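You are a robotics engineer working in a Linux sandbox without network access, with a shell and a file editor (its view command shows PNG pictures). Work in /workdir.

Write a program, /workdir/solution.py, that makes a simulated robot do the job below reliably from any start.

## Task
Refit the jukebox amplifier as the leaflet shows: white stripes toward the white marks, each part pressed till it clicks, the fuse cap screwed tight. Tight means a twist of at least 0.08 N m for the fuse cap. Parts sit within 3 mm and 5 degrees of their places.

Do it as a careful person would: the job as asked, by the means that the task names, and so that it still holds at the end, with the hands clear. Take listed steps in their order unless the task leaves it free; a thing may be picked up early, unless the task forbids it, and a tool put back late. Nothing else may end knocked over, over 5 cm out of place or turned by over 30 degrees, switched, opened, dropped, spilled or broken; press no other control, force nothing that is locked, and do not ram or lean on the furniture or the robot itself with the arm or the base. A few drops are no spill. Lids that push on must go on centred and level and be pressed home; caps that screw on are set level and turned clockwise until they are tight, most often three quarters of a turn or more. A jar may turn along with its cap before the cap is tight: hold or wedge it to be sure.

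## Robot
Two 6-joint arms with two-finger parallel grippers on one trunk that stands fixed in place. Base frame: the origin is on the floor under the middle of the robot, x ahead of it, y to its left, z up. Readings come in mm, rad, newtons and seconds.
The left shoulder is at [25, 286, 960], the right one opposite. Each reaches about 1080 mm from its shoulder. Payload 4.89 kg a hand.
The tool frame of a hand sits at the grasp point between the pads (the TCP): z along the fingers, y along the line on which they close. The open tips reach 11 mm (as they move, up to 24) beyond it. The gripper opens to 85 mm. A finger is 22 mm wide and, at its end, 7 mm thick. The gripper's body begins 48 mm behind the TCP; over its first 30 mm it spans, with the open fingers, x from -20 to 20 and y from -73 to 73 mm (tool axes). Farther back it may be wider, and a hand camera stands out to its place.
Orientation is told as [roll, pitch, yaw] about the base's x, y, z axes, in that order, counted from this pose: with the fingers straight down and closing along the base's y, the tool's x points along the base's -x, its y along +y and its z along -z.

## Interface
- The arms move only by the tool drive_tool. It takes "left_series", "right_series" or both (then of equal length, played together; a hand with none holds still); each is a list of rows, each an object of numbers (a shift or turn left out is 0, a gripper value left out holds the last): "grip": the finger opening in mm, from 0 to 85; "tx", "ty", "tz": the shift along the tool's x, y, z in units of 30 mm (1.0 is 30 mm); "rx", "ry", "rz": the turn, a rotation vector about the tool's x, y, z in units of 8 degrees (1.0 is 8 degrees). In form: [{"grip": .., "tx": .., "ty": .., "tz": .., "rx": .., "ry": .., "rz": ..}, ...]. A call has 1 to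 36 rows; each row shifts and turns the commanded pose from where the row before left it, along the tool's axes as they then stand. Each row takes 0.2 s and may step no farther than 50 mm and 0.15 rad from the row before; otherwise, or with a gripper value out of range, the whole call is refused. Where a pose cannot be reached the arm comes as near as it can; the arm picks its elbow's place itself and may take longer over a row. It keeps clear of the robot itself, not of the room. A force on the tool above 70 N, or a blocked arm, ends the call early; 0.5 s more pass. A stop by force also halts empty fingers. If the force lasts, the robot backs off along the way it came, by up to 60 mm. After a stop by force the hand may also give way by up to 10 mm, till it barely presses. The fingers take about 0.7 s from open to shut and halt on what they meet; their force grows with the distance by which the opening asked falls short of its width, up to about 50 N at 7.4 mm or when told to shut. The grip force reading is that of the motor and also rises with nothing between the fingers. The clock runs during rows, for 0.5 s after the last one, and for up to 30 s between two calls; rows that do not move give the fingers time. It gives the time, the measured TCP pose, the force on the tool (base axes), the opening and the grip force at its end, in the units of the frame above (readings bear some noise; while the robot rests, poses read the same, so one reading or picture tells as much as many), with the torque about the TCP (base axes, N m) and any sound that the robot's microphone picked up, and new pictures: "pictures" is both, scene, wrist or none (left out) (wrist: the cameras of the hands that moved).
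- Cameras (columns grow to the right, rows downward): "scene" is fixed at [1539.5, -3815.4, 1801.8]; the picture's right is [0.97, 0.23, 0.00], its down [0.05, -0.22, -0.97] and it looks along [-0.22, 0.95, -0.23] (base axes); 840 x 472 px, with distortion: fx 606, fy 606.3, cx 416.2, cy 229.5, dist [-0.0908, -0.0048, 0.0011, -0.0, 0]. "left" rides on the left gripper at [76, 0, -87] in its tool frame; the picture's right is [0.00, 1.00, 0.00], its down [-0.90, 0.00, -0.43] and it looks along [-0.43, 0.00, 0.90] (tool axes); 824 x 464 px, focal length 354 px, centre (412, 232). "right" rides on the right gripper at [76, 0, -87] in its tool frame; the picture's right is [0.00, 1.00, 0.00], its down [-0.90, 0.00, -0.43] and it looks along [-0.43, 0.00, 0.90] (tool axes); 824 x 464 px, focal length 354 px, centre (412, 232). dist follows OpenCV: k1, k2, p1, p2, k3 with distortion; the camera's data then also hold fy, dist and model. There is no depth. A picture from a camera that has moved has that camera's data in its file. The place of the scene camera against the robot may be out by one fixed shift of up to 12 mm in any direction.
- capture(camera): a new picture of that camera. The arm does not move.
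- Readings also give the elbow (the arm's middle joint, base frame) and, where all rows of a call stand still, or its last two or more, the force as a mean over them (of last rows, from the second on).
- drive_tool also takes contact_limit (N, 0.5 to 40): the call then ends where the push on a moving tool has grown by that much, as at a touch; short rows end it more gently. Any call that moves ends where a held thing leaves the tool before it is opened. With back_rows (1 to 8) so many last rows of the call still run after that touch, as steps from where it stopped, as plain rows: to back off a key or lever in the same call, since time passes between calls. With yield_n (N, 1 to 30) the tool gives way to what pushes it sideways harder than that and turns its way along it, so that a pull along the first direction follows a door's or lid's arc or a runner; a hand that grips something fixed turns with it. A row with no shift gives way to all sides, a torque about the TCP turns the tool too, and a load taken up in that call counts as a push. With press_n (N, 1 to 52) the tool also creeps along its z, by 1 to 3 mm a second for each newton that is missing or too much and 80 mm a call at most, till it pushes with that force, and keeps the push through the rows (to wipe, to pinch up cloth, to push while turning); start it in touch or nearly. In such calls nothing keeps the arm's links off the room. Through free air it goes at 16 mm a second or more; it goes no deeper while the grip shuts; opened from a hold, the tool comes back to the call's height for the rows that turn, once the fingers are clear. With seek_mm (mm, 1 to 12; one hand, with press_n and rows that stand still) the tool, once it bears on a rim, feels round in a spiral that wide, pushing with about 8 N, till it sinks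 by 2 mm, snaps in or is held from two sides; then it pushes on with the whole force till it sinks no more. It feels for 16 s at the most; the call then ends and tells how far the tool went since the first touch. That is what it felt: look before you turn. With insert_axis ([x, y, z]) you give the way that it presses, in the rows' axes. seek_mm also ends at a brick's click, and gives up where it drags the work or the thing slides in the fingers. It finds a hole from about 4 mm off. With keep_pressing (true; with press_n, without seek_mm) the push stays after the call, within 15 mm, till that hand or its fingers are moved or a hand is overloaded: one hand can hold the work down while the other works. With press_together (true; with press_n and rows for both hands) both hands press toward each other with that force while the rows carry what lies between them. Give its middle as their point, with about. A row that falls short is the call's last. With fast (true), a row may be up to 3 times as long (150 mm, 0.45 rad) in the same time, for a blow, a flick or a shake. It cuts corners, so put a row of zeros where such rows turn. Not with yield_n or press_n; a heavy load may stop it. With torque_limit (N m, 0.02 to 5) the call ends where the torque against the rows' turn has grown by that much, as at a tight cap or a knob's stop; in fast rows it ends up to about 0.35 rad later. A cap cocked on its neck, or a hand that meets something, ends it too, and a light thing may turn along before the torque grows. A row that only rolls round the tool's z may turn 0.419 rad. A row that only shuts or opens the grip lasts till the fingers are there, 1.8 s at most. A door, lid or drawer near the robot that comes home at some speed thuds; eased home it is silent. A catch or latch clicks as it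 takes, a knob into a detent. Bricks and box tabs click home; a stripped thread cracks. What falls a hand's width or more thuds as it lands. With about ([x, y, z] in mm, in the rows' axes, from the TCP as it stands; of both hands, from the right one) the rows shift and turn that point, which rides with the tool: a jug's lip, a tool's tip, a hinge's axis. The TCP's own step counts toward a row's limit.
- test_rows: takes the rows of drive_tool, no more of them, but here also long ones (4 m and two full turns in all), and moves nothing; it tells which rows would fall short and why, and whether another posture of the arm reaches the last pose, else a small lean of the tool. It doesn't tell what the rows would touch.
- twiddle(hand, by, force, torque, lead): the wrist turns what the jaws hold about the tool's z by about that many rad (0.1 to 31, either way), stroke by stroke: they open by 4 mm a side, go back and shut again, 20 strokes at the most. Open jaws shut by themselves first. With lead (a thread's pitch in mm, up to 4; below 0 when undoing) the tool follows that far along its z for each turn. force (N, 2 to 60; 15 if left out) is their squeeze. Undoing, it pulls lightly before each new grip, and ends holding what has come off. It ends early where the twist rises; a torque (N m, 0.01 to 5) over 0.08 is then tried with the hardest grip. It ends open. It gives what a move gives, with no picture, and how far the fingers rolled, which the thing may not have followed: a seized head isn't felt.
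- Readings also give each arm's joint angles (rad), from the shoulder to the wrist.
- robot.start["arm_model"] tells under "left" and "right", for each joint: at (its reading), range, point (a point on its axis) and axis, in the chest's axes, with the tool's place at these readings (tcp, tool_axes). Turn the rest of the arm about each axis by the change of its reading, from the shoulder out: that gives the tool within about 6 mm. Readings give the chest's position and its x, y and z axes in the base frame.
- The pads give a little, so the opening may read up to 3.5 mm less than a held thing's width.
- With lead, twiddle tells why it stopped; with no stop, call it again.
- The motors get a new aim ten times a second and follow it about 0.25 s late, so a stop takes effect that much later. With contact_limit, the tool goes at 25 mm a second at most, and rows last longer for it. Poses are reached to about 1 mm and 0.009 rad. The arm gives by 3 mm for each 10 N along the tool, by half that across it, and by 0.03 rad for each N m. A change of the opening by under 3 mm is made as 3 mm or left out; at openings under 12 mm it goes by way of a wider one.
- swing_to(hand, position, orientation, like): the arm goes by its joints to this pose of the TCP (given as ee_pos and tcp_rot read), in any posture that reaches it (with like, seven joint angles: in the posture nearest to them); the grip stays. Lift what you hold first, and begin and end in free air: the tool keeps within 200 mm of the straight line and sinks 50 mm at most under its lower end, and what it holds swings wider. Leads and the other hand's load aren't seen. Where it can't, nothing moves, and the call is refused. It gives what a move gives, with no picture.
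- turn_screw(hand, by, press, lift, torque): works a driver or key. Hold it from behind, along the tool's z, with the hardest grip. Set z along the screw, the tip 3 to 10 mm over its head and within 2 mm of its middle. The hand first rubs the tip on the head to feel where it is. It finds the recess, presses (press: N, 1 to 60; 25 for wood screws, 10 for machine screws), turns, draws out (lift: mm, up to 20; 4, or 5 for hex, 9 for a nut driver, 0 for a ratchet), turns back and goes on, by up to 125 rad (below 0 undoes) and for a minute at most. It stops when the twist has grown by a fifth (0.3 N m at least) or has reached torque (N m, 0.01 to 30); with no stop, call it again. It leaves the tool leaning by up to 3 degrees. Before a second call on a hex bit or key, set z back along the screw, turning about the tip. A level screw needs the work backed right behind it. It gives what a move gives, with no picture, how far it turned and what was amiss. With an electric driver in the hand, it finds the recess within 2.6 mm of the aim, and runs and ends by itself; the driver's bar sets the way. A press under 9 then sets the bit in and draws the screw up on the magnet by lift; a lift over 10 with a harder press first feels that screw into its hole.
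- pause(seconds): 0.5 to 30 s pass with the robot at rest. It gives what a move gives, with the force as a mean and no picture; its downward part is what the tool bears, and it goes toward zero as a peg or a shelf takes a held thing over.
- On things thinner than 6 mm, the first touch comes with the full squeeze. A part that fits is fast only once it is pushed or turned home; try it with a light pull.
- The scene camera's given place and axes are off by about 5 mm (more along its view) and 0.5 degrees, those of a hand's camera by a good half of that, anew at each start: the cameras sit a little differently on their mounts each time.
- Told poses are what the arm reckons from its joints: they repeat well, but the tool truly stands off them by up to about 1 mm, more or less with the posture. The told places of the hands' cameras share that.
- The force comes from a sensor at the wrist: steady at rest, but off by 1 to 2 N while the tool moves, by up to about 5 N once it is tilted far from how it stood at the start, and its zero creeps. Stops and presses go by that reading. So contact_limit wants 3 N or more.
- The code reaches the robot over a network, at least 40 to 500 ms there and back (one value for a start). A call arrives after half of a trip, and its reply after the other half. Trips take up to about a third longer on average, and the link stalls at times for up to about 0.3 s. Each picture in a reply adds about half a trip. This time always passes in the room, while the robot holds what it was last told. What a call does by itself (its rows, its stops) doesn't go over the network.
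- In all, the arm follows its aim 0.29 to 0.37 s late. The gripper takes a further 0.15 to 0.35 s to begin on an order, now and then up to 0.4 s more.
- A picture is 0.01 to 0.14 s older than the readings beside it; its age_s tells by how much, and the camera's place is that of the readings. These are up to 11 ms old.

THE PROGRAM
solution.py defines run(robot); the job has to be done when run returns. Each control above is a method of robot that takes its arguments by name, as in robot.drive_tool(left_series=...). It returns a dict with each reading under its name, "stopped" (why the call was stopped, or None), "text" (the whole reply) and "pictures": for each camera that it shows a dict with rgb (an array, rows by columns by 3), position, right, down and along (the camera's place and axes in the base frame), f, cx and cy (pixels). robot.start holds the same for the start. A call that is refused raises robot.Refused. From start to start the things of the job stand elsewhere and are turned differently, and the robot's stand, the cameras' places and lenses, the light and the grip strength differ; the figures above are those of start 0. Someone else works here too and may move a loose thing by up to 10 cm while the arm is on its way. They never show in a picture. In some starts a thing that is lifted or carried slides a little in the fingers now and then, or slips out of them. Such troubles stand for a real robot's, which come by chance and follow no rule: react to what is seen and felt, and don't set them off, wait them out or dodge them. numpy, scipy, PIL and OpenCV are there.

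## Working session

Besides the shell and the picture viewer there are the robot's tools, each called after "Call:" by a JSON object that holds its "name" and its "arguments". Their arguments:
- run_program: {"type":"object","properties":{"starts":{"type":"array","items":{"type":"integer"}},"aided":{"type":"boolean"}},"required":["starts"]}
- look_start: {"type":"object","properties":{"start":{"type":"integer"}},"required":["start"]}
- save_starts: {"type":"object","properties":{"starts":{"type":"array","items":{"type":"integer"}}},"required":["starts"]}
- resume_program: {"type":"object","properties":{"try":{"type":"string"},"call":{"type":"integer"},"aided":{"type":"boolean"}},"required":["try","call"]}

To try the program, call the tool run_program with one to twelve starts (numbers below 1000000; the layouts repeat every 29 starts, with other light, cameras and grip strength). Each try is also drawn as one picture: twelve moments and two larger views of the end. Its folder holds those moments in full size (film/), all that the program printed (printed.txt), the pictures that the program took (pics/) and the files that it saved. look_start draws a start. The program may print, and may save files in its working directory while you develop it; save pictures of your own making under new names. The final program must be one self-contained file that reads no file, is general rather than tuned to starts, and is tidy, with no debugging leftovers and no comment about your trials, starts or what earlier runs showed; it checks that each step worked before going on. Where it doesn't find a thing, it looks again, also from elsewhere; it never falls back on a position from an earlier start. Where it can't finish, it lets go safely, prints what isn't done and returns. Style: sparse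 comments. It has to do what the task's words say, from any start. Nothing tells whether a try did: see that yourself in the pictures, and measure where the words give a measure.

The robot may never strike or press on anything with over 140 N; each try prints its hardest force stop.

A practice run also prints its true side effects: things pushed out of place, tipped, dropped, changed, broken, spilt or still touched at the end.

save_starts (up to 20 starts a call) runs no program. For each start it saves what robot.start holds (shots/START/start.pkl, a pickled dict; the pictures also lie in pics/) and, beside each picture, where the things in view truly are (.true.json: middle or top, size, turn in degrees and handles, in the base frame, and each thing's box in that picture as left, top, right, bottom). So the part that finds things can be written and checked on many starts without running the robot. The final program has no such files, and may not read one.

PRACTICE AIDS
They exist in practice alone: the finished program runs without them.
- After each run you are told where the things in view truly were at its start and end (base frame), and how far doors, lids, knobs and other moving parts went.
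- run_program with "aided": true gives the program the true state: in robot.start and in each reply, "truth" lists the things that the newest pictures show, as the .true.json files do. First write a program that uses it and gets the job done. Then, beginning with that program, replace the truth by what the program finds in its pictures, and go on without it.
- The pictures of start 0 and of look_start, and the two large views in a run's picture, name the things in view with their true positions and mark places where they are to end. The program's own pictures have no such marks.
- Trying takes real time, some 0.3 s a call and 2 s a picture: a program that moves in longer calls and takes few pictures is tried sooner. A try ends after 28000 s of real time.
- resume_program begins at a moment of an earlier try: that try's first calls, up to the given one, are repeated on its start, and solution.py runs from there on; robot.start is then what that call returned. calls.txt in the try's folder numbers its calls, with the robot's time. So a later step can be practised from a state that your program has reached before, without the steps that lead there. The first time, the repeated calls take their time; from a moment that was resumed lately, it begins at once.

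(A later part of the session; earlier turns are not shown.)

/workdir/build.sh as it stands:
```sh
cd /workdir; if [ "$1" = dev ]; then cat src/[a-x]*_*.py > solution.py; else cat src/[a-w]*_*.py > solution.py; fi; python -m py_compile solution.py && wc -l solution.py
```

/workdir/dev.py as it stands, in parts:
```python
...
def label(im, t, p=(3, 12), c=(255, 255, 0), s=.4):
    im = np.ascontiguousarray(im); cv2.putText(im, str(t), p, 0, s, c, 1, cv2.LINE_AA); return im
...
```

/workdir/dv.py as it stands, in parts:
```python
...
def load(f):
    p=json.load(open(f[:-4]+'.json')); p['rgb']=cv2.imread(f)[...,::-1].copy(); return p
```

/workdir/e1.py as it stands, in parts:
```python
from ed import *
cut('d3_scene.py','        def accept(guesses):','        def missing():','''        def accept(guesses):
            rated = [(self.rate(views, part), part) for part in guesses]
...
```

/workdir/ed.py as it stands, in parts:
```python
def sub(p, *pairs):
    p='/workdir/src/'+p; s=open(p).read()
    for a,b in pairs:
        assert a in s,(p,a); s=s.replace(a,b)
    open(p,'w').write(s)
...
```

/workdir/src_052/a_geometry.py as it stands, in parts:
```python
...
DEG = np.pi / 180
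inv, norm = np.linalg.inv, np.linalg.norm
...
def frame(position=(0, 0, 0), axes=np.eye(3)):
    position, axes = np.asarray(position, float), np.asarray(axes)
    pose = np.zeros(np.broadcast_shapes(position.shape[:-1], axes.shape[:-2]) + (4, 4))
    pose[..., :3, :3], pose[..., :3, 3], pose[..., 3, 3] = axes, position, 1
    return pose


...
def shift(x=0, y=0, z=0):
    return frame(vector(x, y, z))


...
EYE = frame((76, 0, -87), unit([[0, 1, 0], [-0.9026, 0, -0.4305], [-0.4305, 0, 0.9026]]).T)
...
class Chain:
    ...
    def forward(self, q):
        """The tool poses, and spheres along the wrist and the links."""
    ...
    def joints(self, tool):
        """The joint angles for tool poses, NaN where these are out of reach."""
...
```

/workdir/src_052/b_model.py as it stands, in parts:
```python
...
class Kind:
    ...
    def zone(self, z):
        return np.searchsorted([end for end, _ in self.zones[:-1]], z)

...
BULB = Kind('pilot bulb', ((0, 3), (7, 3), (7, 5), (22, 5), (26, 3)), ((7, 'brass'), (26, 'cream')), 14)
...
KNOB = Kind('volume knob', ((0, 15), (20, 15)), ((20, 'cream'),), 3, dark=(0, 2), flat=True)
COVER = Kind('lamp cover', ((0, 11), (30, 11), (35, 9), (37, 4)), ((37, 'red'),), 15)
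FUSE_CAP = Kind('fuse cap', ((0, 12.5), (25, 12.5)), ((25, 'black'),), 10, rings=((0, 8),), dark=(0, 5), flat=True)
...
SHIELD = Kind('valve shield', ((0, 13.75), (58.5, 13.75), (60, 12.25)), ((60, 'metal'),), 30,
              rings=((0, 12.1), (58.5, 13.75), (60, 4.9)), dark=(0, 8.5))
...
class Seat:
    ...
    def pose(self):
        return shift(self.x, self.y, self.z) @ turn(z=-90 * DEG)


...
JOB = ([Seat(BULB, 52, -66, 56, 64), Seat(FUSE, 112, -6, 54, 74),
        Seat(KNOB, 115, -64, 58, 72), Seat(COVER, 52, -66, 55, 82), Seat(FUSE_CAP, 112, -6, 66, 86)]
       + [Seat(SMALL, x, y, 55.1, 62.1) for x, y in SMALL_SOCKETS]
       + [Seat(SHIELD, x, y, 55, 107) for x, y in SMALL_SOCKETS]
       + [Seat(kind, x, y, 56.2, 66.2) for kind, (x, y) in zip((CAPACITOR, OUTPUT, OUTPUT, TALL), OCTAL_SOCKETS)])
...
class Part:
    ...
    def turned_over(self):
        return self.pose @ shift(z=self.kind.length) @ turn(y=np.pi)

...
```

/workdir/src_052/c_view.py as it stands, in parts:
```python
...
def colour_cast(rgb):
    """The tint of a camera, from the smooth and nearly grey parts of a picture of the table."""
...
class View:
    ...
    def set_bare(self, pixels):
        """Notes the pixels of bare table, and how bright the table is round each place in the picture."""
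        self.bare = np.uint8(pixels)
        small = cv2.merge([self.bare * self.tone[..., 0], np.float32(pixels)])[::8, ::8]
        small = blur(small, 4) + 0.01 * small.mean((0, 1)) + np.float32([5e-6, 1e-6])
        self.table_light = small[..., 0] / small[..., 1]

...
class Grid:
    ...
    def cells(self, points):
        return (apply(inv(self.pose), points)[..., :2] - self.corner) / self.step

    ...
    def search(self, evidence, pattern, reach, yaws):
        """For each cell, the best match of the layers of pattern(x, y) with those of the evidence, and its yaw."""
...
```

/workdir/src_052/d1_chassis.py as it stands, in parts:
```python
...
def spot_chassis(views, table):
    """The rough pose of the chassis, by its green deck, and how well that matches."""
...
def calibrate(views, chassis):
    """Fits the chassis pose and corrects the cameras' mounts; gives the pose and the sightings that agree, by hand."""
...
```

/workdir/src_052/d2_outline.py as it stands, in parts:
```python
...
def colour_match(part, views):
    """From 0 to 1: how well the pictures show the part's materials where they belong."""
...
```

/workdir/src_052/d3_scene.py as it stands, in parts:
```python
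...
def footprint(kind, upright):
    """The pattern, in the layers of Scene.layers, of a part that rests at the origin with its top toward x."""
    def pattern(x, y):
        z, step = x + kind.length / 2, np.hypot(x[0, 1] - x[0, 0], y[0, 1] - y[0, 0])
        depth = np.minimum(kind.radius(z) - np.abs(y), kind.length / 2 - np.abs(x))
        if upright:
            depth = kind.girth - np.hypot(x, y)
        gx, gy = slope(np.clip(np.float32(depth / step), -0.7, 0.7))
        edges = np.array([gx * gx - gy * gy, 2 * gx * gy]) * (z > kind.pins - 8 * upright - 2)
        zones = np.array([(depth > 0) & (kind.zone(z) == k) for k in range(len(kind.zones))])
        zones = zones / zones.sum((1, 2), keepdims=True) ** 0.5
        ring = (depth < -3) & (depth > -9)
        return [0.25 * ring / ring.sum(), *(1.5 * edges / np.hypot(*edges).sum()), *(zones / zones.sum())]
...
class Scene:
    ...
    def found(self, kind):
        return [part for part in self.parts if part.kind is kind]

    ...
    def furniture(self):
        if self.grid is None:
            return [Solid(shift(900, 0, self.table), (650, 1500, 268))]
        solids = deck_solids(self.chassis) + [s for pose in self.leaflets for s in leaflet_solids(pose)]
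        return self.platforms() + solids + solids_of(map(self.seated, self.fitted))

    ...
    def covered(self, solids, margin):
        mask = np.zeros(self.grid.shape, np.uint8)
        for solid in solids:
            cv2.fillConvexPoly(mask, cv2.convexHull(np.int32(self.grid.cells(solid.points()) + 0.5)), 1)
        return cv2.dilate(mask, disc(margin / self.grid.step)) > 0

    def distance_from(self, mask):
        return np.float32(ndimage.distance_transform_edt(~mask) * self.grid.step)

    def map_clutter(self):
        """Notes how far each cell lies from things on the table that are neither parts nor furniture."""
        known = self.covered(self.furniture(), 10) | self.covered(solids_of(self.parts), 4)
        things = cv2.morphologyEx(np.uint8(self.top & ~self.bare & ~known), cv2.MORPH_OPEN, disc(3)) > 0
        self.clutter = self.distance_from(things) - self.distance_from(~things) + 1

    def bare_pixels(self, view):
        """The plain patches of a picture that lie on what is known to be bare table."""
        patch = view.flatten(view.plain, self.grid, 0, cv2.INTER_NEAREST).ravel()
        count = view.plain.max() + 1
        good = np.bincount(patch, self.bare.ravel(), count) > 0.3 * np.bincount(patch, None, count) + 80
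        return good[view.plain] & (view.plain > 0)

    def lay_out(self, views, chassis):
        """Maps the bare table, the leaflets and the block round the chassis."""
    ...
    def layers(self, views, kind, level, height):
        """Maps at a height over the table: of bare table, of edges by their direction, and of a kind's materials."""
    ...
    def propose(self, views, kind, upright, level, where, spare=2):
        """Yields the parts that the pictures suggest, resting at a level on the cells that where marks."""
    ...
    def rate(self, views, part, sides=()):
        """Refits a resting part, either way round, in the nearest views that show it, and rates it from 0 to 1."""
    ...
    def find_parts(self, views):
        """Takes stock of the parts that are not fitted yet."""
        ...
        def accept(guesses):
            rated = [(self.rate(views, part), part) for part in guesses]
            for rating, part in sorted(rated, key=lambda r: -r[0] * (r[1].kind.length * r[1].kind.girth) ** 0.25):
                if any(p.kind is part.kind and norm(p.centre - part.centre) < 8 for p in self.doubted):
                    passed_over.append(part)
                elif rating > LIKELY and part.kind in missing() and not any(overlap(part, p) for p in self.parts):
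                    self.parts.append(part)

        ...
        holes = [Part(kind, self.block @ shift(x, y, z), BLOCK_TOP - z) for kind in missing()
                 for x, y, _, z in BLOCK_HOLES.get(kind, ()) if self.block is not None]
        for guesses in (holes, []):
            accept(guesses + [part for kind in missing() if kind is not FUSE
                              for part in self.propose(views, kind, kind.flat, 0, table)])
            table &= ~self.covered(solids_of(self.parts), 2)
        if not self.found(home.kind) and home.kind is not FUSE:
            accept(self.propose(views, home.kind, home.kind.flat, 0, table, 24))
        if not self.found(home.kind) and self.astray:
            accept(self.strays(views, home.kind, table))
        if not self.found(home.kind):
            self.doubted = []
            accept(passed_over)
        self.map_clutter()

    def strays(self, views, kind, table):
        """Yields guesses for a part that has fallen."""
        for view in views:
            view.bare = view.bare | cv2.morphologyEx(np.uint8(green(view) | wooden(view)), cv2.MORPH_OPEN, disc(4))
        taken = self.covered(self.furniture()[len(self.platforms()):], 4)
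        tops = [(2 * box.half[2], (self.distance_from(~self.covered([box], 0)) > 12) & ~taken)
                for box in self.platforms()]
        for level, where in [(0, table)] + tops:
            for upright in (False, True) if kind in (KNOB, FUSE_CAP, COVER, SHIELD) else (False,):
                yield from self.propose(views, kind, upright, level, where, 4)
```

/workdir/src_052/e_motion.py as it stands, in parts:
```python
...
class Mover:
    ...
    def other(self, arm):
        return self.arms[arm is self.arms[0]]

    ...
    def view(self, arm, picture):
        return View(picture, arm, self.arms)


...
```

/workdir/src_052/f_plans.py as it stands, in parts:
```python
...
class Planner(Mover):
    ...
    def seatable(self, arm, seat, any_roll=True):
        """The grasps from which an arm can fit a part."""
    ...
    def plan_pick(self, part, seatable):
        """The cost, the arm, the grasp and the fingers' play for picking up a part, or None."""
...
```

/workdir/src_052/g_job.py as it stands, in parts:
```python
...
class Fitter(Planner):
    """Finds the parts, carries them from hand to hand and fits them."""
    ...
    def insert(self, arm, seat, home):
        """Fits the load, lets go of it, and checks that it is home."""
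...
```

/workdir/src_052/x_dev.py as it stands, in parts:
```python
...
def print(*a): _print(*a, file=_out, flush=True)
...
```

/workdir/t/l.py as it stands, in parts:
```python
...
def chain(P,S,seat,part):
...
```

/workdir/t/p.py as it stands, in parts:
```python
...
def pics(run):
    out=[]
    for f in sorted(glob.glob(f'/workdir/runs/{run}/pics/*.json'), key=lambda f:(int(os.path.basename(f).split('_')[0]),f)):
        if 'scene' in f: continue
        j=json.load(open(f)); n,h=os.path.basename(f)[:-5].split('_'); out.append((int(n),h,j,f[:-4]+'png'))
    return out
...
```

```bash
cd /workdir && grep -n "class View" -A42 src/c_view.py; grep -n "class Part" -A40 src/b_model.py; grep -n "def plan_pick" -B1 -A50 src/f_plans.py; grep -n "^def grasps" -A45 src/f_plans.py; grep -n "def fit_part" -A22 src/d2_outline.py; grep -n "def right_way_round" -A14 src/d2_outline.py; grep -n "def colour_match" -A22 src/d2_outline.py; ./py t/p.py 054_start417 0 215 | tr '\n' ';'
```

```text
39:class View:
40-    """A hand camera's picture, with the pixels that the robot itself covers."""
41-
42-    def __init__(self, picture, arm, arms):
43-        self.rgb, self.hand, self.tool = picture['rgb'], arm.name, arm.measured
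44-        self.tools = {a.name: a.measured for a in arms}
45-        self.focal, self.centre = picture['f'], np.array([picture['cx'], picture['cy']]) - 0.5
46-        self.mount, self.cast = arm.mount, arm.cast
47-        self.robot_balls = np.vstack([a.balls(a.q, loaded=False) for a in arms])
48-
49-    @property
50-    def camera(self):
51-        return self.tool @ EYE @ nudge(self.mount)
52-
53-    def project(self, points, camera=None):
54-        p = apply(inv(self.camera if camera is None else camera), points)
55-        return p[..., :2] / np.maximum(p[..., 2:], 1e-3) * self.focal + self.centre
56-
57-    def cover(self, balls):
58-        """The pixels that the spheres hide."""
59-        mask = np.zeros(self.rgb.shape[:2], np.uint8)
60-        rim = vector(np.cos(circle(12)), np.sin(circle(12)), 0)
61-        for *centre, radius in placed(inv(self.camera), balls):
62-            ray = unit(centre)
63-            side = unit(np.cross(ray, [0.01, 1, 0]))
64-            p = centre + radius * 1.04 * rim @ np.array([side, np.cross(ray, side), ray])
65-            if p[:, 2].min() > 10:
66-                cv2.fillConvexPoly(mask, np.int32(p[:, :2] / p[:, 2:] * self.focal + self.centre + 0.5), 1)
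67-        return mask
68-
69-    def unhidden(self, solids, level):
70-        """1 where neither the robot nor a solid hides what lies at that height."""
71-        mask = self.clear.copy()
72-        for solid in solids:
73-            points = solid.points()
74-            points[:, 2] = np.maximum(points[:, 2], level)
75-            points = points[apply(inv(self.camera), points)[:, 2] > 20]
76-            if len(points):
77-                cv2.fillConvexPoly(mask, cv2.convexHull(np.int32(self.project(points))), 0)
78-        return mask
79-
80-    @cached_property
81-    def clear(self):
104:class Part:
105-    kind: Kind
106-    pose: np.ndarray
107-    sunk: float = 0     # how deep it stands in a hole
108-    stripe_seen: bool = False
109-
110-    @property
111-    def centre(self):
112-        return apply(self.pose, [0, 0, self.kind.length / 2])
113-
114-    @property
115-    def upright(self):
116-        return self.pose[2, 2] > 0.8
117-
118-    @property
119-    def lies(self):
120-        return bool(abs(self.pose[2, 2]) < 0.8)
121-
122-    def turned_over(self):
123-        return self.pose @ shift(z=self.kind.length) @ turn(y=np.pi)
124-
125-    def balls(self):
126-        return placed(self.pose, self.kind.balls())
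127-
128-    def solids(self):
129-        return [Solid(self.pose @ shift(z=(low + high) / 2), (radius, radius, (high - low) / 2), True)
130-                for low, high, radius in self.kind.drums]
131-
132-
133-@dataclass
134-class Solid:
135-    """A box, or a cylinder along z."""
136-    pose: np.ndarray
137-    half: tuple
138-    round: bool = False
139-
140-    def points(self):
141-        return apply(self.pose, vector(*combos(*[np.linspace(-h, h, 5) for h in self.half])))
142-
143-
144-def solids_of(parts):
166-
167:    def plan_pick(self, part, seatable):
168-        """The cost, the arm, the grasp and the fingers' play for picking up a part, or None."""
169-        options = []
170-        for arm in self.arms:
171-            if part.upright:
172-                found = seatable[arm] + top_grasps(part.kind).rolled(circle(24), 4)
173-            else:
174-                end = 'foot' if len(seatable[self.other(arm)]) else 'top'
175-                up = np.arctan2(part.pose[2, 1], part.pose[2, 0])
176-                leans = np.arange(-40, 41, 5) * DEG if part.lies else circle(18)
177-                found = grasps(part.kind, end, (45, 60, 75, 90, 105, 120, 135))
178-                found = found.rolled(up + leans, 2 * np.abs(leans) * part.lies)
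179-                found.cost += 0.4 * ((found.pose[:, 2, 0] > 0) == (end == 'top'))
180-                found += end_to_end(part.kind).rolled(np.array([up]))
181-                found.cost += 2 * (end == 'top')
182-            options += [(cost, arm, *rest) for cost, *rest in self.picks(arm, part, found)]
183-        return min(options, key=lambda option: option[0], default=None)
184-
185-    def picks(self, arm, part, found):
186-        """Yields the best of some grasps for wide fingers, for narrow ones, and for ones that nudge loose things."""
187-        found = found[lowest_tip(part.pose @ found.pose, found.width) > self.scene.table + 0.4]
188-        tools = (part.pose @ found.pose)[:, None]
189-        way_in = tools @ shift(z=np.array([-BACK_OFF, -15, 0]))
190-        q, good = arm.reaches(np.concatenate([way_in, shift(z=LIFT) @ tools], 1))
191-        if not good.any():
192-            return
193-        found, q = found[good], q[good, :3]
194-        costs = found.cost + self.travel(arm, q[:, 0])
195-        wary = 1.5 * sum(norm(place - part.centre) < 0.5 * part.kind.length + 25 for place in self.scene.bumps)
196-        for play, margin, squeeze, extra in ((PLAY, 2, 0, 0), (8, 1.5, 0, 1), (5, 1, 0, 2), (5, 1, 3.5, 4)):
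197-            margin += wary
198-
199-            def clear(i):
200-                hands = np.stack([found[i].hands(play, back, part.pose) for back in (BACK_OFF, 15, 0)], 1)
201-                balls = np.concatenate([hands, arm.chain.forward(q[i])[1]], 2)
202-                return (self.room(arm, balls, [part], squeeze, margin) > margin).all(1)
203-
204-            free = np.ones(len(found), bool)
205-            for back in range(0, 40, 3):
206-                if free.any():
207-                    tips = fingertips(part.pose @ found.pose[free] @ shift(z=-back), found.width[free] + play)
208-                    free[free] = self.gaps(np.pad(tips, ((0, 0), (0, 0), (0, 1))), [part], squeeze, margin) > margin
209-            for i in itertools.islice(cheapest(np.where(free, costs, np.inf), clear), 1):
210-                yield costs[i] + extra, found[i], play
211-                if costs[i] < costs.min() + 1:
212-                    return
213-
214-    def distance_out(self, points):
215-        """How far points lie from the nearer arm's base, seen from above."""
216-        return np.min([norm((points - arm.chain.base)[..., :2], axis=-1) for arm in self.arms], axis=0)
217-
37:def grasps(kind, end, pitches):
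38-    """Grasps from a part's +x side. At pitch 0 the hand comes from the given end; keeping to that end costs least."""
39-    pitch, s, dip = (a[:, None] for a in combos(np.radians(pitches), np.arange(-12, kind.length + 13), (2, 4, 7, 11)))
40-    slant = pitch if end == 'top' else np.pi - pitch
41-    sin, cos, z = np.sin(slant), np.cos(slant), np.arange(0.25, kind.length, 0.5)
42-    beyond = (dip - 11 * np.abs(cos)) / np.maximum(sin, 0.01)
43-    behind = (z - s) * cos + beyond
44-    on_pad = np.minimum(11 - np.abs((z - s) * sin), np.minimum(behind, 37 - behind))
45-    width = 2 * (kind.radius(z) * (on_pad > -1.5)).max(1, keepdims=True)
46-    contact = ((on_pad > 0) & (2 * kind.radius(z) > np.maximum(width - 0.6, 1.4 * kind.girth))).sum(1) / 2
47-    pitch, s, dip, slant, beyond, width = (a[:, 0] for a in (pitch, s, dip, slant, beyond, width))
48-    pose = shift(z=s) @ turn(y=np.pi + slant) @ shift(z=beyond - tip(width))
49-
50-    corners = apply(pose, vector(np.array([-11, 11]), 0, tip(width)[:, None]))[..., 2] - kind.split
51-    spare = corners.min(1) if end == 'top' else -corners.max(1)
52-    cost = np.maximum(12 - contact, 0) / 6 + 0.7 * np.maximum(min(kind.length / 5, 10) - contact, 0)
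53-    cost += np.interp(dip, (2, 4, 11), (1.6, 0.6, 0)) + np.abs(spare - 1.5) / 20 + np.clip(1 - spare, 0, 8) / 2
54-    cost += np.interp(pitch / DEG, (0, 16, 45, 70, 90, 135), (0, 3, 0.2, 0, 0.2, 4))
55-    found = Grasps(pose, width, cost)[(contact >= 3.5) & (np.abs(beyond) < 16)]
56-    found = found[gap_to_balls(found.hands(0)[:, -14:], kind.balls()) > 2]
57-    return found + Grasps(found.pose @ turn(z=np.pi), found.width, found.cost)
58-
59-
60-def top_grasps(kind):
61-    sets = [grasps(kind, 'top', (pitch,)) for pitch in (0, 8, 16)]
62-    best = [found[found.cost < found.cost.min() + 0.8] for found in sets]
63-    return best[0][:len(best[0]) // 2] + best[1] + best[2]
64-
65-
66-def end_to_end(kind):
67-    """Grasps of a short part by its two ends, from its +x side."""
68-    lean, aside, dip, roll = combos(np.arange(-45, 46, 9) * DEG, np.arange(-8, 9, 2), (0, 2, 4, 8), (0, np.pi))
69-    pose = (shift(y=aside, z=kind.length / 2) @ turn(z=lean) @ turn(y=-np.pi / 2) @ turn(z=np.pi / 2 + roll)
70-            @ shift(z=dip - tip(min(kind.length, 85))))
71-    found = Grasps(pose, 0 * lean + kind.length, 8 + np.abs(aside) / 6 + np.abs(lean) - np.minimum(dip, 4) / 3)
72-    return found[found.width < 72]
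73-
74-
75-def fingertips(tools, opening):
76-    """The corners of the fingers' ends."""
77-    opening = np.minimum(opening, 85)[..., None]
78-    corners = FINGER_END + vector(0, opening / 2, tip(opening))
79-    return apply(tools, np.concatenate([corners, corners * [1, -1, 1]], -2))
80-
81-
82-def lowest_tip(tools, opening):
72:def fit_part(kind, views, pose, spread, sunk=0):
73-    """Refits a pose; spread is how far off it may be across and along the part, in tilt, and in height."""
74-    middle = shift(z=kind.length / 2)
75-    centre, (aside, tilt, height) = pose @ middle, spread
76-
77-    def place(x, _=None):
78-        return shift(*x[:3]) @ centre @ turn(x[3], x[4], 0) @ inv(middle)
79-
80-    x, score = fit_outline(kind, views, place, [aside, aside, height, tilt, tilt], sunk)
81-    return place(x), score
82-
83-
84-def streaks(view, pose):
85-    """From -1 to 1: how far the picture is streaked lengthwise at a part's foot, as by pins."""
86-    across = unit(np.cross(pose[:3, 2], view.camera[:3, 3] - pose[:3, 3]))
87-    points = pose[:3, 3] + np.arange(-1, 9, 0.5)[:, None] * pose[:3, 2] + np.arange(-7, 7, 0.5)[:, None, None] * across
88-    along, aside = np.square(slope(view.read(view.tone, points)[..., 0]))
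89-    return np.mean((aside - along) / (aside + along + 0.02 ** 2))
90-
91-
92-def right_way_round(kind, views, pose):
93-    """Above 0 if the pins, or the opening, show at the end where they should."""
94-    if kind is SMALL:
92:def right_way_round(kind, views, pose):
93-    """Above 0 if the pins, or the opening, show at the end where they should."""
94-    if kind is SMALL:
95-        return 4 * np.mean([streaks(view, pose) - streaks(view, Part(kind, pose).turned_over()) for view in views])
96-    if not kind.dark:
97-        return 0
98-    lights = []
99-    for z in (kind.dark[0], kind.length - kind.dark[0]):
100-        outward = np.sign(2 * z - kind.length)
101-        ring = apply(pose, kind.dark[1] * vector(np.cos(circle(16)), np.sin(circle(16)), 0) + z * UP)
102-        facing = [outward * unit(view.camera[:3, 3] - ring.mean(0)) @ pose[:3, 2] for view in views]
103-        if max(facing) < 0.15:
104-            return 0
105-        view = views[np.argmax(facing)]
106-        lights.append(np.percentile(view.read(view.tone, ring)[:, 0], 25))
116:def colour_match(part, views):
117-    """From 0 to 1: how well the pictures show the part's materials where they belong."""
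118-    kind = part.kind
119-    side = np.arange(kind.pins + 1, kind.length, 2)
120-    lid = np.arange(4, kind.girth - 2, 1.5) if kind.flat else side[:0]
121-    z, r, up = np.r_[side, 0 * lid + kind.length], np.r_[kind.radius(side), lid], np.r_[0 * side, 0 * lid + 1]
122-    k, angle = combos(np.arange(len(z)), circle(16))
123-    z, out, up = z[k], vector(np.cos(angle), np.sin(angle), 0), up[k, None]
124-    points, normals = r[k, None] * out + z[:, None] * UP, (1 - up) * out + up * UP
125-    zone = kind.zone(z)
126-    sums, weights = 0, 0
127-    for view in views:
128-        eye, pixels = apply(inv(part.pose), view.camera[:3, 3]), view.project(apply(part.pose, points))
129-        facing = (normals * unit(eye - points)).sum(1)
130-        weight = np.maximum(facing, 0) ** 2 * shows(kind, points, eye) * sample(view.clear, pixels)
131-        table_light = sample(view.table_light, np.minimum(pixels / 8, np.subtract(view.table_light.shape[::-1], 1)))
132-        tone = sample(view.tone, pixels) - np.outer(table_light, [1, 0, 0])
133-        like = np.choose(zone, [likeness(tone, material) for _, material in kind.zones])
134-        sums, weights = sums + np.bincount(zone, weight * like), weights + np.bincount(zone, weight)
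135-    seen = weights > 0.15 * weights.max()
136-    return np.exp(np.mean(np.log((sums[seen] + 0.5) / (weights[seen] + 1)))) if seen.any() else 0.5
137-
138-
0 l [ 484.   -2. 1113.] -> [662.  -2.];0 r [ 410. -522. 1181.] -> [ 620. -522.];5 r [ 483. -176. 1191.] -> [ 396. -178.];7 r [ 713. -173. 1190.] -> [ 637. -180.];11 r [ 713. -418. 1190.] -> [ 637. -411.];14 r [ 481. -418. 1190.] -> [ 399. -411.];16 r [ 553. -596. 1182.] -> [ 396. -640.];19 r [ 710. -636. 1190.] -> [ 638. -640.];21 r [ 716. -670. 1253.] -> [ 621. -867.];23 r [ 596. -665. 1124.] -> [ 393. -902.];28 l [ 627. -360. 1055.] -> [ 576. -400.];30 l [ 561. -298.  941.] -> [ 649. -514.];33 l [ 541. -363.  952.] -> [ 707. -427.];35 l [ 555. -412.  977.] -> [ 647. -368.];39 l [ 628. -350.  949.] -> [ 589. -431.];47 r [ 629. -416. 1061.] -> [ 573. -410.];49 r [ 558. -411.  978.] -> [ 648. -455.];52 r [ 629. -479.  968.] -> [ 671. -391.];54 r [ 556. -412.  978.] -> [ 649. -367.];57 r [ 630. -349.  950.] -> [ 591. -446.];60 r [ 424. -494.  885.] -> [ 500. -584.];62 r [ 515. -650.  885.] -> [ 438. -561.];68 r [ 494. -631.  898.] -> [ 464. -561.];82 r [ 597. -204.  932.] -> [ 445. -243.];83 l [488. -67. 915.] -> [ 568. -428.];93 l [ 394. -173.  853.] -> [-432.  341.];94 r [ 702. -194.  926.] -> [-415. -398.];106 l [ 435. -210.  952.] -> [ 597. -232.];108 l [ 435. -210.  952.] -> [ 597. -231.];109 r [ 604. -121.  848.] -> [ 135. -808.];116 r [ 651. -453. 1013.] -> [ 528. -520.];122 r [ 607. -375. 1010.] -> [ 611. -422.];124 r [ 665. -443. 1010.] -> [ 651. -485.];128 r [ 492. -172. 1130.] -> [ 418. -177.];130 r [ 723. -189. 1129.] -> [ 661. -158.];134 r [ 484. -413. 1130.] -> [ 411. -408.];136 r [ 711. -636. 1130.] -> [ 645. -644.];141 r [ 703. -866. 1130.] -> [ 639. -874.];143 r [ 473. -866. 1128.] -> [ 400. -866.];146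 r [ 491. -491.  947.] -> [ 652. -526.];148 r [ 672. -491.  948.] -> [ 500. -512.];155 r [ 607. -376. 1009.] -> [ 610. -421.];157 r [ 665. -442. 1009.] -> [ 650. -484.];161 r [ 479. -176. 1129.] -> [ 417. -177.];163 r [ 582. -183. 1102.] -> [ 651. -183.];166 r [ 474. -408. 1130.] -> [ 410. -405.];168 r [ 511. -570. 1123.] -> [ 403. -635.];171 r [ 569. -642. 1104.] -> [ 640. -643.];173 r [ 563. -872. 1105.] -> [ 633. -872.];175 r [ 323. -865. 1104.] -> [ 394. -867.];177 r [ 490. -490.  949.] -> [ 634. -532.];179 r [ 671. -490.  949.] -> [ 495. -512.];183 r [ 607. -375. 1010.] -> [ 610. -421.];185 r [ 665. -443. 1010.] -> [ 650. -484.];191 l [ 630. -176. 1102.] -> [ 411. -177.];198 r [ 870. -183. 1102.] -> [ 658. -154.];201 r [ 623. -406. 1103.] -> [ 404. -405.];203 r [ 597. -564. 1103.] -> [ 400. -635.];206 r [ 789. -643. 1122.] -> [ 643. -643.];208 r [ 783. -873. 1123.] -> [ 637. -874.];210 r [ 610. -866. 1103.] -> [ 391. -867.];212 r [ 491. -491.  948.] -> [ 651. -527.];214 r [ 672. -491.  948.] -> [ 511. -527.];
```

```bash
cd /workdir && grep -n "def zone" -A4 src/b_model.py; sed -n 44,62p src/b_model.py; cat src/x_a_state.py | head -30; ls shots | head -3; cat > t/off.py <<'EOF'
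from dev import *
sys.path.insert(0,'t')
from p import pics
class R: pass
def setup(run):
    r=R(); r.start=pickle.load(open(sorted(glob.glob('/workdir/shots/*/start.pkl'))[0],'rb'))
    f=Fitter(r); P=pics(run); V={}
    for n,h,j,file in P:
        arm=f.arms[h=='right']; o=f.other(arm); rgb=cv2.imread(file)[...,::-1].copy()
        if n==0: arm.cast=colour_cast(rgb)
        if n>215: break
        cam=frame(np.array(j['position']),Rotation.from_matrix(np.array([j['right'],j['down'],j['along']]).T).as_matrix())
        arm.measured=cam@inv(EYE); arm.q=arm.chain.joints(arm.measured); arm.opening=85
        if not np.isfinite(arm.q).all(): arm.q=arm.rest
        o.q=o.rest; o.measured=o.chain.forward(o.rest)[0]
        V[n,h]=f.view(arm,dict(j,rgb=rgb))
    for a in f.arms: a.q=a.rest; a.aim=a.measured=a.chain.forward(a.rest)[0]
    return f,V
if __name__=='__main__':
    f,V=setup('054_start417'); S=f.scene
    first=[v for (n,h),v in V.items() if n<=23]; near=[v for (n,h),v in V.items() if 23<n<=57]
    S.lay_out(first,calibrate(first,spot_chassis(first,730)[0])[0])
    C,s=calibrate(first+near,S.chassis); print(C[:3,3],s); S.lay_out(first,C)
    for a,b,c in ((128,143,148),(161,175,179),(191,210,214)):
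        t=time.time(); views=[v for (n,h),v in V.items() if a<=n<=b]; S.lay_out(views,C); S.astray=True
        views=[v for (n,h),v in V.items() if a<=n<=c]; S.find_parts(views)
        print(a,len(S.parts),[(p.centre,p.pose[2,2],S.rate(views,p)) for p in S.found(BULB)],time.time()-t)
        for p in S.found(BULB)[:1]:
            seat=JOB[0]; plan=f.plan_pick(p,{arm:f.seatable(arm,seat) for arm in f.arms})
            print('  plan',plan and (plan[0],plan[1].name,np.arccos(-plan[2].pose[2,2])/DEG,plan[2].width,(p.pose@plan[2].pose)[:3,2:].T))
EOF
python - <<'EOF'
from ed import *
sub('d3_scene.py',
("""        zones = np.array([(depth > 0) & (kind.zone(z) == k) for k in range(len(kind.zones))])
""","""        zones = np.array([(depth > 0) & (upright | (kind.zone(z) == k)) for k in range(len(kind.zones))])
"""),
("""        if not self.found(home.kind) and self.astray:
            accept(self.strays(views, home.kind, table))
""","""        for on_end in (False, True):
            if not self.found(home.kind) and self.astray:
                accept(self.strays(views, home.kind, table, on_end))
"""),
('''    def strays(self, views, kind, table):
        """Yields guesses for a part that has fallen."""
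''','''    def strays(self, views, kind, table, on_end):
        """Yields guesses for a part that has fallen; with on_end, for one that stands on either of its ends."""
'''),
("""            for upright in (False, True) if kind in (KNOB, FUSE_CAP, COVER, SHIELD) else (False,):
                yield from self.propose(views, kind, upright, level, where, 4)
""","""            if not on_end:
                yield from self.propose(views, kind, False, level, where, 4)
            if on_end or kind in (KNOB, FUSE_CAP, COVER, SHIELD):
                for part in self.propose(views, kind, True, level, where, 4):
                    yield from [part, Part(kind, part.turned_over())] if on_end else [part]
"""))
EOF
timeout 280 ./py t/off.py
```

```text
28:    def zone(self, z):
29-        return np.searchsorted([end for end, _ in self.zones[:-1]], z)
30-
31-    def radius(self, z):
32-        return np.interp(z, *np.transpose(self.profile))
        z = np.linspace(0, self.length, int(self.length / 4) + 1)
        r = np.minimum(self.radius(z), np.minimum(z, self.length - z) + 0.3 * self.radius(z))
        return np.column_stack([0 * z, 0 * z, z, r])


OCTAL = ((0, 9.5), (10, 9.5), (10, 16), (28, 16))
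BULB = Kind('pilot bulb', ((0, 3), (7, 3), (7, 5), (22, 5), (26, 3)), ((7, 'brass'), (26, 'cream')), 14)
FUSE = Kind('fuse', ((0, 3), (32, 3)), ((32, 'steel'),), 21, rings=((6, 3), (26, 3)))
KNOB = Kind('volume knob', ((0, 15), (20, 15)), ((20, 'cream'),), 3, dark=(0, 2), flat=True)
COVER = Kind('lamp cover', ((0, 11), (30, 11), (35, 9), (37, 4)), ((37, 'red'),), 15)
FUSE_CAP = Kind('fuse cap', ((0, 12.5), (25, 12.5)), ((25, 'black'),), 10, rings=((0, 8),), dark=(0, 5), flat=True)
SMALL = Kind('small valve', ((0, 6.4), (7, 6.4), (7, 10.3), (44.5, 10.3), (50.3, 6), (52, 1)),
             ((7, 'pins'), (52, 'glass')), 26, rings=((15.5, 7.9), (39, 7.9), (44.5, 10.2)))
SHIELD = Kind('valve shield', ((0, 13.75), (58.5, 13.75), (60, 12.25)), ((60, 'metal'),), 30,
              rings=((0, 12.1), (58.5, 13.75), (60, 4.9)), dark=(0, 8.5))
CAPACITOR = Kind('capacitor', OCTAL + ((28, 17), (76.5, 17), (78, 15.5)),
                 ((10, 'pins'), (28, 'black'), (78, 'blue')), 48, rings=((78, 14),), keyed=True)
OUTPUT = Kind('output valve', OCTAL + ((28, 15), (77, 15), (85, 11.5), (88, 3)),
              ((10, 'pins'), (28, 'black'), (88, 'glass')), 54, keyed=True)


# ---- dev only: saving the fitter's state
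import pickle
def freeze(o):
    if isinstance(o, Kind): return ('#kind', o.name)
    if isinstance(o, Seat): return ('#seat', JOB.index(o))
    if type(o).__name__ in ('Scene', 'Part', 'Grid', 'Arm', 'Chain', 'Fitter', 'Grasps'):
        return ('#obj', type(o).__name__, {k: freeze(v) for k, v in vars(o).items() if k != 'robot'})
    return [freeze(x) for x in o] if isinstance(o, list) else o
def thaw(o):
    if isinstance(o, list): return [thaw(x) for x in o]
    if not (isinstance(o, tuple) and o and isinstance(o[0], str) and o[0][0] == '#'): return o
    if o[0] == '#kind': return next(k for k in KINDS if k.name == o[1])
    if o[0] == '#seat': return JOB[o[1]]
    c = globals()[o[1]]; x = c.__new__(c); x.__dict__.update({k: thaw(v) for k, v in o[2].items()}); return x
def load_state(f): return thaw(pickle.load(open(f, 'rb')))
0
1
10
[ 647.76 -441.06  730.3 ] {'left': np.int64(35), 'right': np.int64(44)}
128 11 [] 34.49392294883728
161 12 [] 35.050862312316895
191 14 [] 30.53368639945984
```

```bash
cd /workdir && cat > t/off2.py <<'EOF'
from dev import *
sys.path.insert(0,'t')
from off import setup
f,V=setup('054_start417'); S=f.scene
first=[v for (n,h),v in V.items() if n<=23]; near=[v for (n,h),v in V.items() if 23<n<=57]
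S.lay_out(first,calibrate(first,spot_chassis(first,730)[0])[0])
C,s=calibrate(first+near,S.chassis); S.lay_out(first,C)
T=Part(BULB,shift(521,-363,730.3)); T.pose=T.turned_over()
for a,b,c in ((128,143,148),(161,175,179),(191,210,214)):
    views=[v for (n,h),v in V.items() if a<=n<=b]; S.lay_out(views,C)
    views=[v for (n,h),v in V.items() if a<=n<=c]
    for v in views: v.set_bare(S.bare_pixels(v))
    table=(S.distance_from(S.top)<20)&~S.bare&~S.covered(S.furniture(),4)
    cell=tuple(np.int32(S.grid.cells(T.centre)[::-1]+.5))
    p=Part(BULB,T.pose.copy()); q=Part(BULB,T.turned_over())
    print(a,'rate',S.rate(views,p),p.centre,colour_match(p,views),'other way',S.rate(views,q),'bare',S.bare[cell],table[cell])
    for h in (26,19,13):
        L=S.layers(views,BULB,0,h); m,_=S.grid.search(L,footprint(BULB,True),27,[0])
        w=m[cell[0]-2:cell[0]+3,cell[1]-2:cell[1]+3].max(); print('  h',h,'match',w,'rank',ndimage.label(m*(S.distance_from(S.top)<20)*~S.covered(S.furniture(),4)>w)[1])
EOF
timeout 280 ./py t/off2.py
```

```text
128 rate 0.2306496795573271 [ 522.84 -364.37  743.08] 0.37967183650764347 other way 0.21544934297080495 bare False True
  h 26 match 0.68376577 rank 122
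  h 19 match 0.89231205 rank 25
  h 13 match 0.813054 rank 55
161 rate 0.24010960721063176 [ 522.72 -364.13  742.82] 0.38411653705566906 other way 0.23799418034866213 bare False True
  h 26 match 0.67140496 rank 69
  h 19 match 0.8484624 rank 36
  h 13 match 0.71508706 rank 53
191 rate 0.34914428999908786 [ 522.41 -363.57  742.73] 0.37000127724665227 other way 0.30216339505908557 bare False True
  h 26 match 1.179222 rank 0
  h 19 match 1.3747579 rank 0
  h 13 match 1.1374812 rank 0
```

```bash
cd /workdir && cp src_052/d3_scene.py src/d3_scene.py && python - <<'EOF'
from ed import *
sub('d3_scene.py',
("""        zones = np.array([(depth > 0) & (kind.zone(z) == k) for k in range(len(kind.zones))])
""","""        zones = np.array([(depth > 0) & (upright | (kind.zone(z) == k)) for k in range(len(kind.zones))])
"""),
("""        if not self.found(home.kind) and self.astray:
            accept(self.strays(views, home.kind, table))
""","""        for guess in (self.strays, self.standing):
            if not self.found(home.kind) and self.astray:
                accept(guess(views, home.kind, table))
"""),
("""                yield from self.propose(views, kind, upright, level, where, 4)
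""",'''                yield from self.propose(views, kind, upright, level, where, 4)

    def standing(self, views, kind, table):
        """Yields guesses for a part that has landed on either of its ends."""
        for view in views:
            view.set_bare(self.bare_pixels(view))
        for part in self.propose(views, kind, True, 0, table, 6):
            yield from (part, Part(kind, part.turned_over()))
'''))
EOF
sed -i 's/if n>215: break/if n>int(os.environ.get("TOP",215)): break/' t/off.py
cat > t/off3.py <<'EOF'
from dev import *
sys.path.insert(0,'t')
from off import setup
f,V=setup('054_start417'); S=f.scene
first=[v for (n,h),v in V.items() if n<=23]; near=[v for (n,h),v in V.items() if 23<n<=57]
S.lay_out(first,calibrate(first,spot_chassis(first,730)[0])[0])
C,s=calibrate(first+near,S.chassis); S.lay_out(first,C)
T=Part(BULB,shift(521,-363,730.3)); T.pose=T.turned_over()
print([k[0] for k in V if k[0]>300])
for ns in ((313,323),(323,307),(313,307),(148,214)):
    views=[v for (n,h),v in V.items() if n in ns]
    for v in views: v.set_bare(S.bare_pixels(v))
    p=Part(BULB,T.pose.copy()); q=Part(BULB,T.turned_over())
    print(ns,'rate',S.rate(views,p),p.centre,colour_match(p,views),'other way',S.rate(views,q),q.centre,colour_match(q,views))
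for p in (T,):
    S.parts=[p]; S.map_clutter(); seat=JOB[0]; plan=f.plan_pick(p,{arm:f.seatable(arm,seat) for arm in f.arms})
    print('  plan',plan and (plan[0],plan[1].name,np.arccos(-plan[2].pose[2,2])/DEG,plan[2].width,(p.pose@plan[2].pose)[:3,2:].T))
EOF
(TOP=325 timeout 250 ./py t/off3.py &) ; timeout 250 ./py t/off.py; grep -n "^MATERIALS" -A16 src/*.py; grep -n "def likeness" -A8 src/*.py
```

```text
[301, 303, 305, 307, 311, 313, 316, 318, 321, 323, 325]
(313, 323) rate 0.41222239439611735 [ 522.52 -363.89  743.11] 0.40813008972443915 other way 0.44312025304990854 [ 522.46 -363.85  743.06] 0.526815758247086
(323, 307) rate 0.36624153757912403 [ 522.38 -363.69  742.87] 0.3792641641086128 other way 0.2670346814373703 [ 522.03 -363.71  742.8 ] 0.3038736049711246
(313, 307) rate 0.3457079336789747 [ 522.99 -364.24  743.29] 0.30321619251775234 other way 0.2921339968083748 [ 522.96 -363.79  743.13] 0.3127047037227857
(148, 214) rate 0.3106625144904616 [ 522.86 -364.22  742.99] 0.31193640392006533 other way 0.19380093235410933 [ 522.76 -363.85  742.77] 0.22578754356776778
  plan (np.float64(4.77311410582588), 'left', np.float64(134.99999999999997), np.float64(10.0), array([[   0.54,   -0.45,   -0.71],
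       [ 510.06, -353.82,  764.58]]))
[ 647.76 -441.06  730.3 ] {'left': np.int64(35), 'right': np.int64(44)}
128 11 [] 31.888373613357544
161 12 [] 34.14285230636597
191 15 [(array([ 522.48, -363.73,  742.88]), np.float64(-0.9999884074558757), np.float64(0.3695606389273196))] 30.90589213371277
  plan (np.float64(5.375801310866175), 'left', np.float64(135.0), np.float64(10.0), array([[   0.2 ,   -0.67,   -0.72],
       [ 518.33, -349.89,  765.89]]))
src/b_model.py:96:MATERIALS = {'glass': ((-0.8, 0, 0), (0.5, 0.12, 0.12)), 'pins': ((-0.5, 0, 0), (0.7, 0.12, 0.12)),
src/b_model.py-97-             'metal': ((0.1, 0, 0), (0.55, 0.08, 0.08)), 'black': ((-1.6, 0, 0), (1.0, 0.15, 0.15)),
src/b_model.py-98-             'blue': ((-0.45, -0.55, 0.55), (0.7, 0.3, 0.3)), 'brown': ((-1, 0.5, -0.25), (0.6, 0.25, 0.2)),
src/b_model.py-99-             'red': ((-0.9, 1.5, 0.05), (0.7, 0.7, 0.25)), 'cream': ((0.3, 0.02, -0.15), (0.5, 0.1, 0.18)),
src/b_model.py-100-             'brass': ((-0.3, 0.12, -0.4), (0.6, 0.2, 0.35)), 'steel': ((-0.3, 0.05, -0.1), (0.9, 0.2, 0.3))}
src/b_model.py-101-
src/b_model.py-102-
src/b_model.py-103-@dataclass(eq=False)
src/b_model.py-104-class Part:
src/b_model.py-105-    kind: Kind
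src/b_model.py-106-    pose: np.ndarray
src/b_model.py-107-    sunk: float = 0     # how deep it stands in a hole
src/b_model.py-108-    stripe_seen: bool = False
src/b_model.py-109-
src/b_model.py-110-    @property
src/b_model.py-111-    def centre(self):
src/b_model.py-112-        return apply(self.pose, [0, 0, self.kind.length / 2])
src/d2_outline.py:110:def likeness(tone, material):
src/d2_outline.py-111-    middle, spread = np.float32(MATERIALS[material])
src/d2_outline.py-112-    off = np.square((tone - middle) / spread) @ np.float32([1, 1, 1])
src/d2_outline.py-113-    return np.exp(-off * off / 4)
src/d2_outline.py-114-
src/d2_outline.py-115-
src/d2_outline.py-116-def colour_match(part, views):
src/d2_outline.py-117-    """From 0 to 1: how well the pictures show the part's materials where they belong."""
src/d2_outline.py-118-    kind = part.kind
```

```bash
cd /workdir && bash build.sh && diff final_052.py solution.py; awk 'length>120' solution.py | wc -l; grep -n "pickle\|truth\|open(" solution.py | head; cp solution.py final_055.py
```

```text
2252 solution.py
796c796
<         zones = np.array([(depth > 0) & (kind.zone(z) == k) for k in range(len(kind.zones))])
---
>         zones = np.array([(depth > 0) & (upright | (kind.zone(z) == k)) for k in range(len(kind.zones))])
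1033,1034c1033,1035
<         if not self.found(home.kind) and self.astray:
<             accept(self.strays(views, home.kind, table))
---
>         for guess in (self.strays, self.standing):
>             if not self.found(home.kind) and self.astray:
>                 accept(guess(views, home.kind, table))
1049a1051,1057
> 
>     def standing(self, views, kind, table):
>         """Yields guesses for a part that has landed on either of its ends."""
>         for view in views:
>             view.set_bare(self.bare_pixels(view))
>         for part in self.propose(views, kind, True, 0, table, 6):
>             yield from (part, Part(kind, part.turned_over()))
0
```

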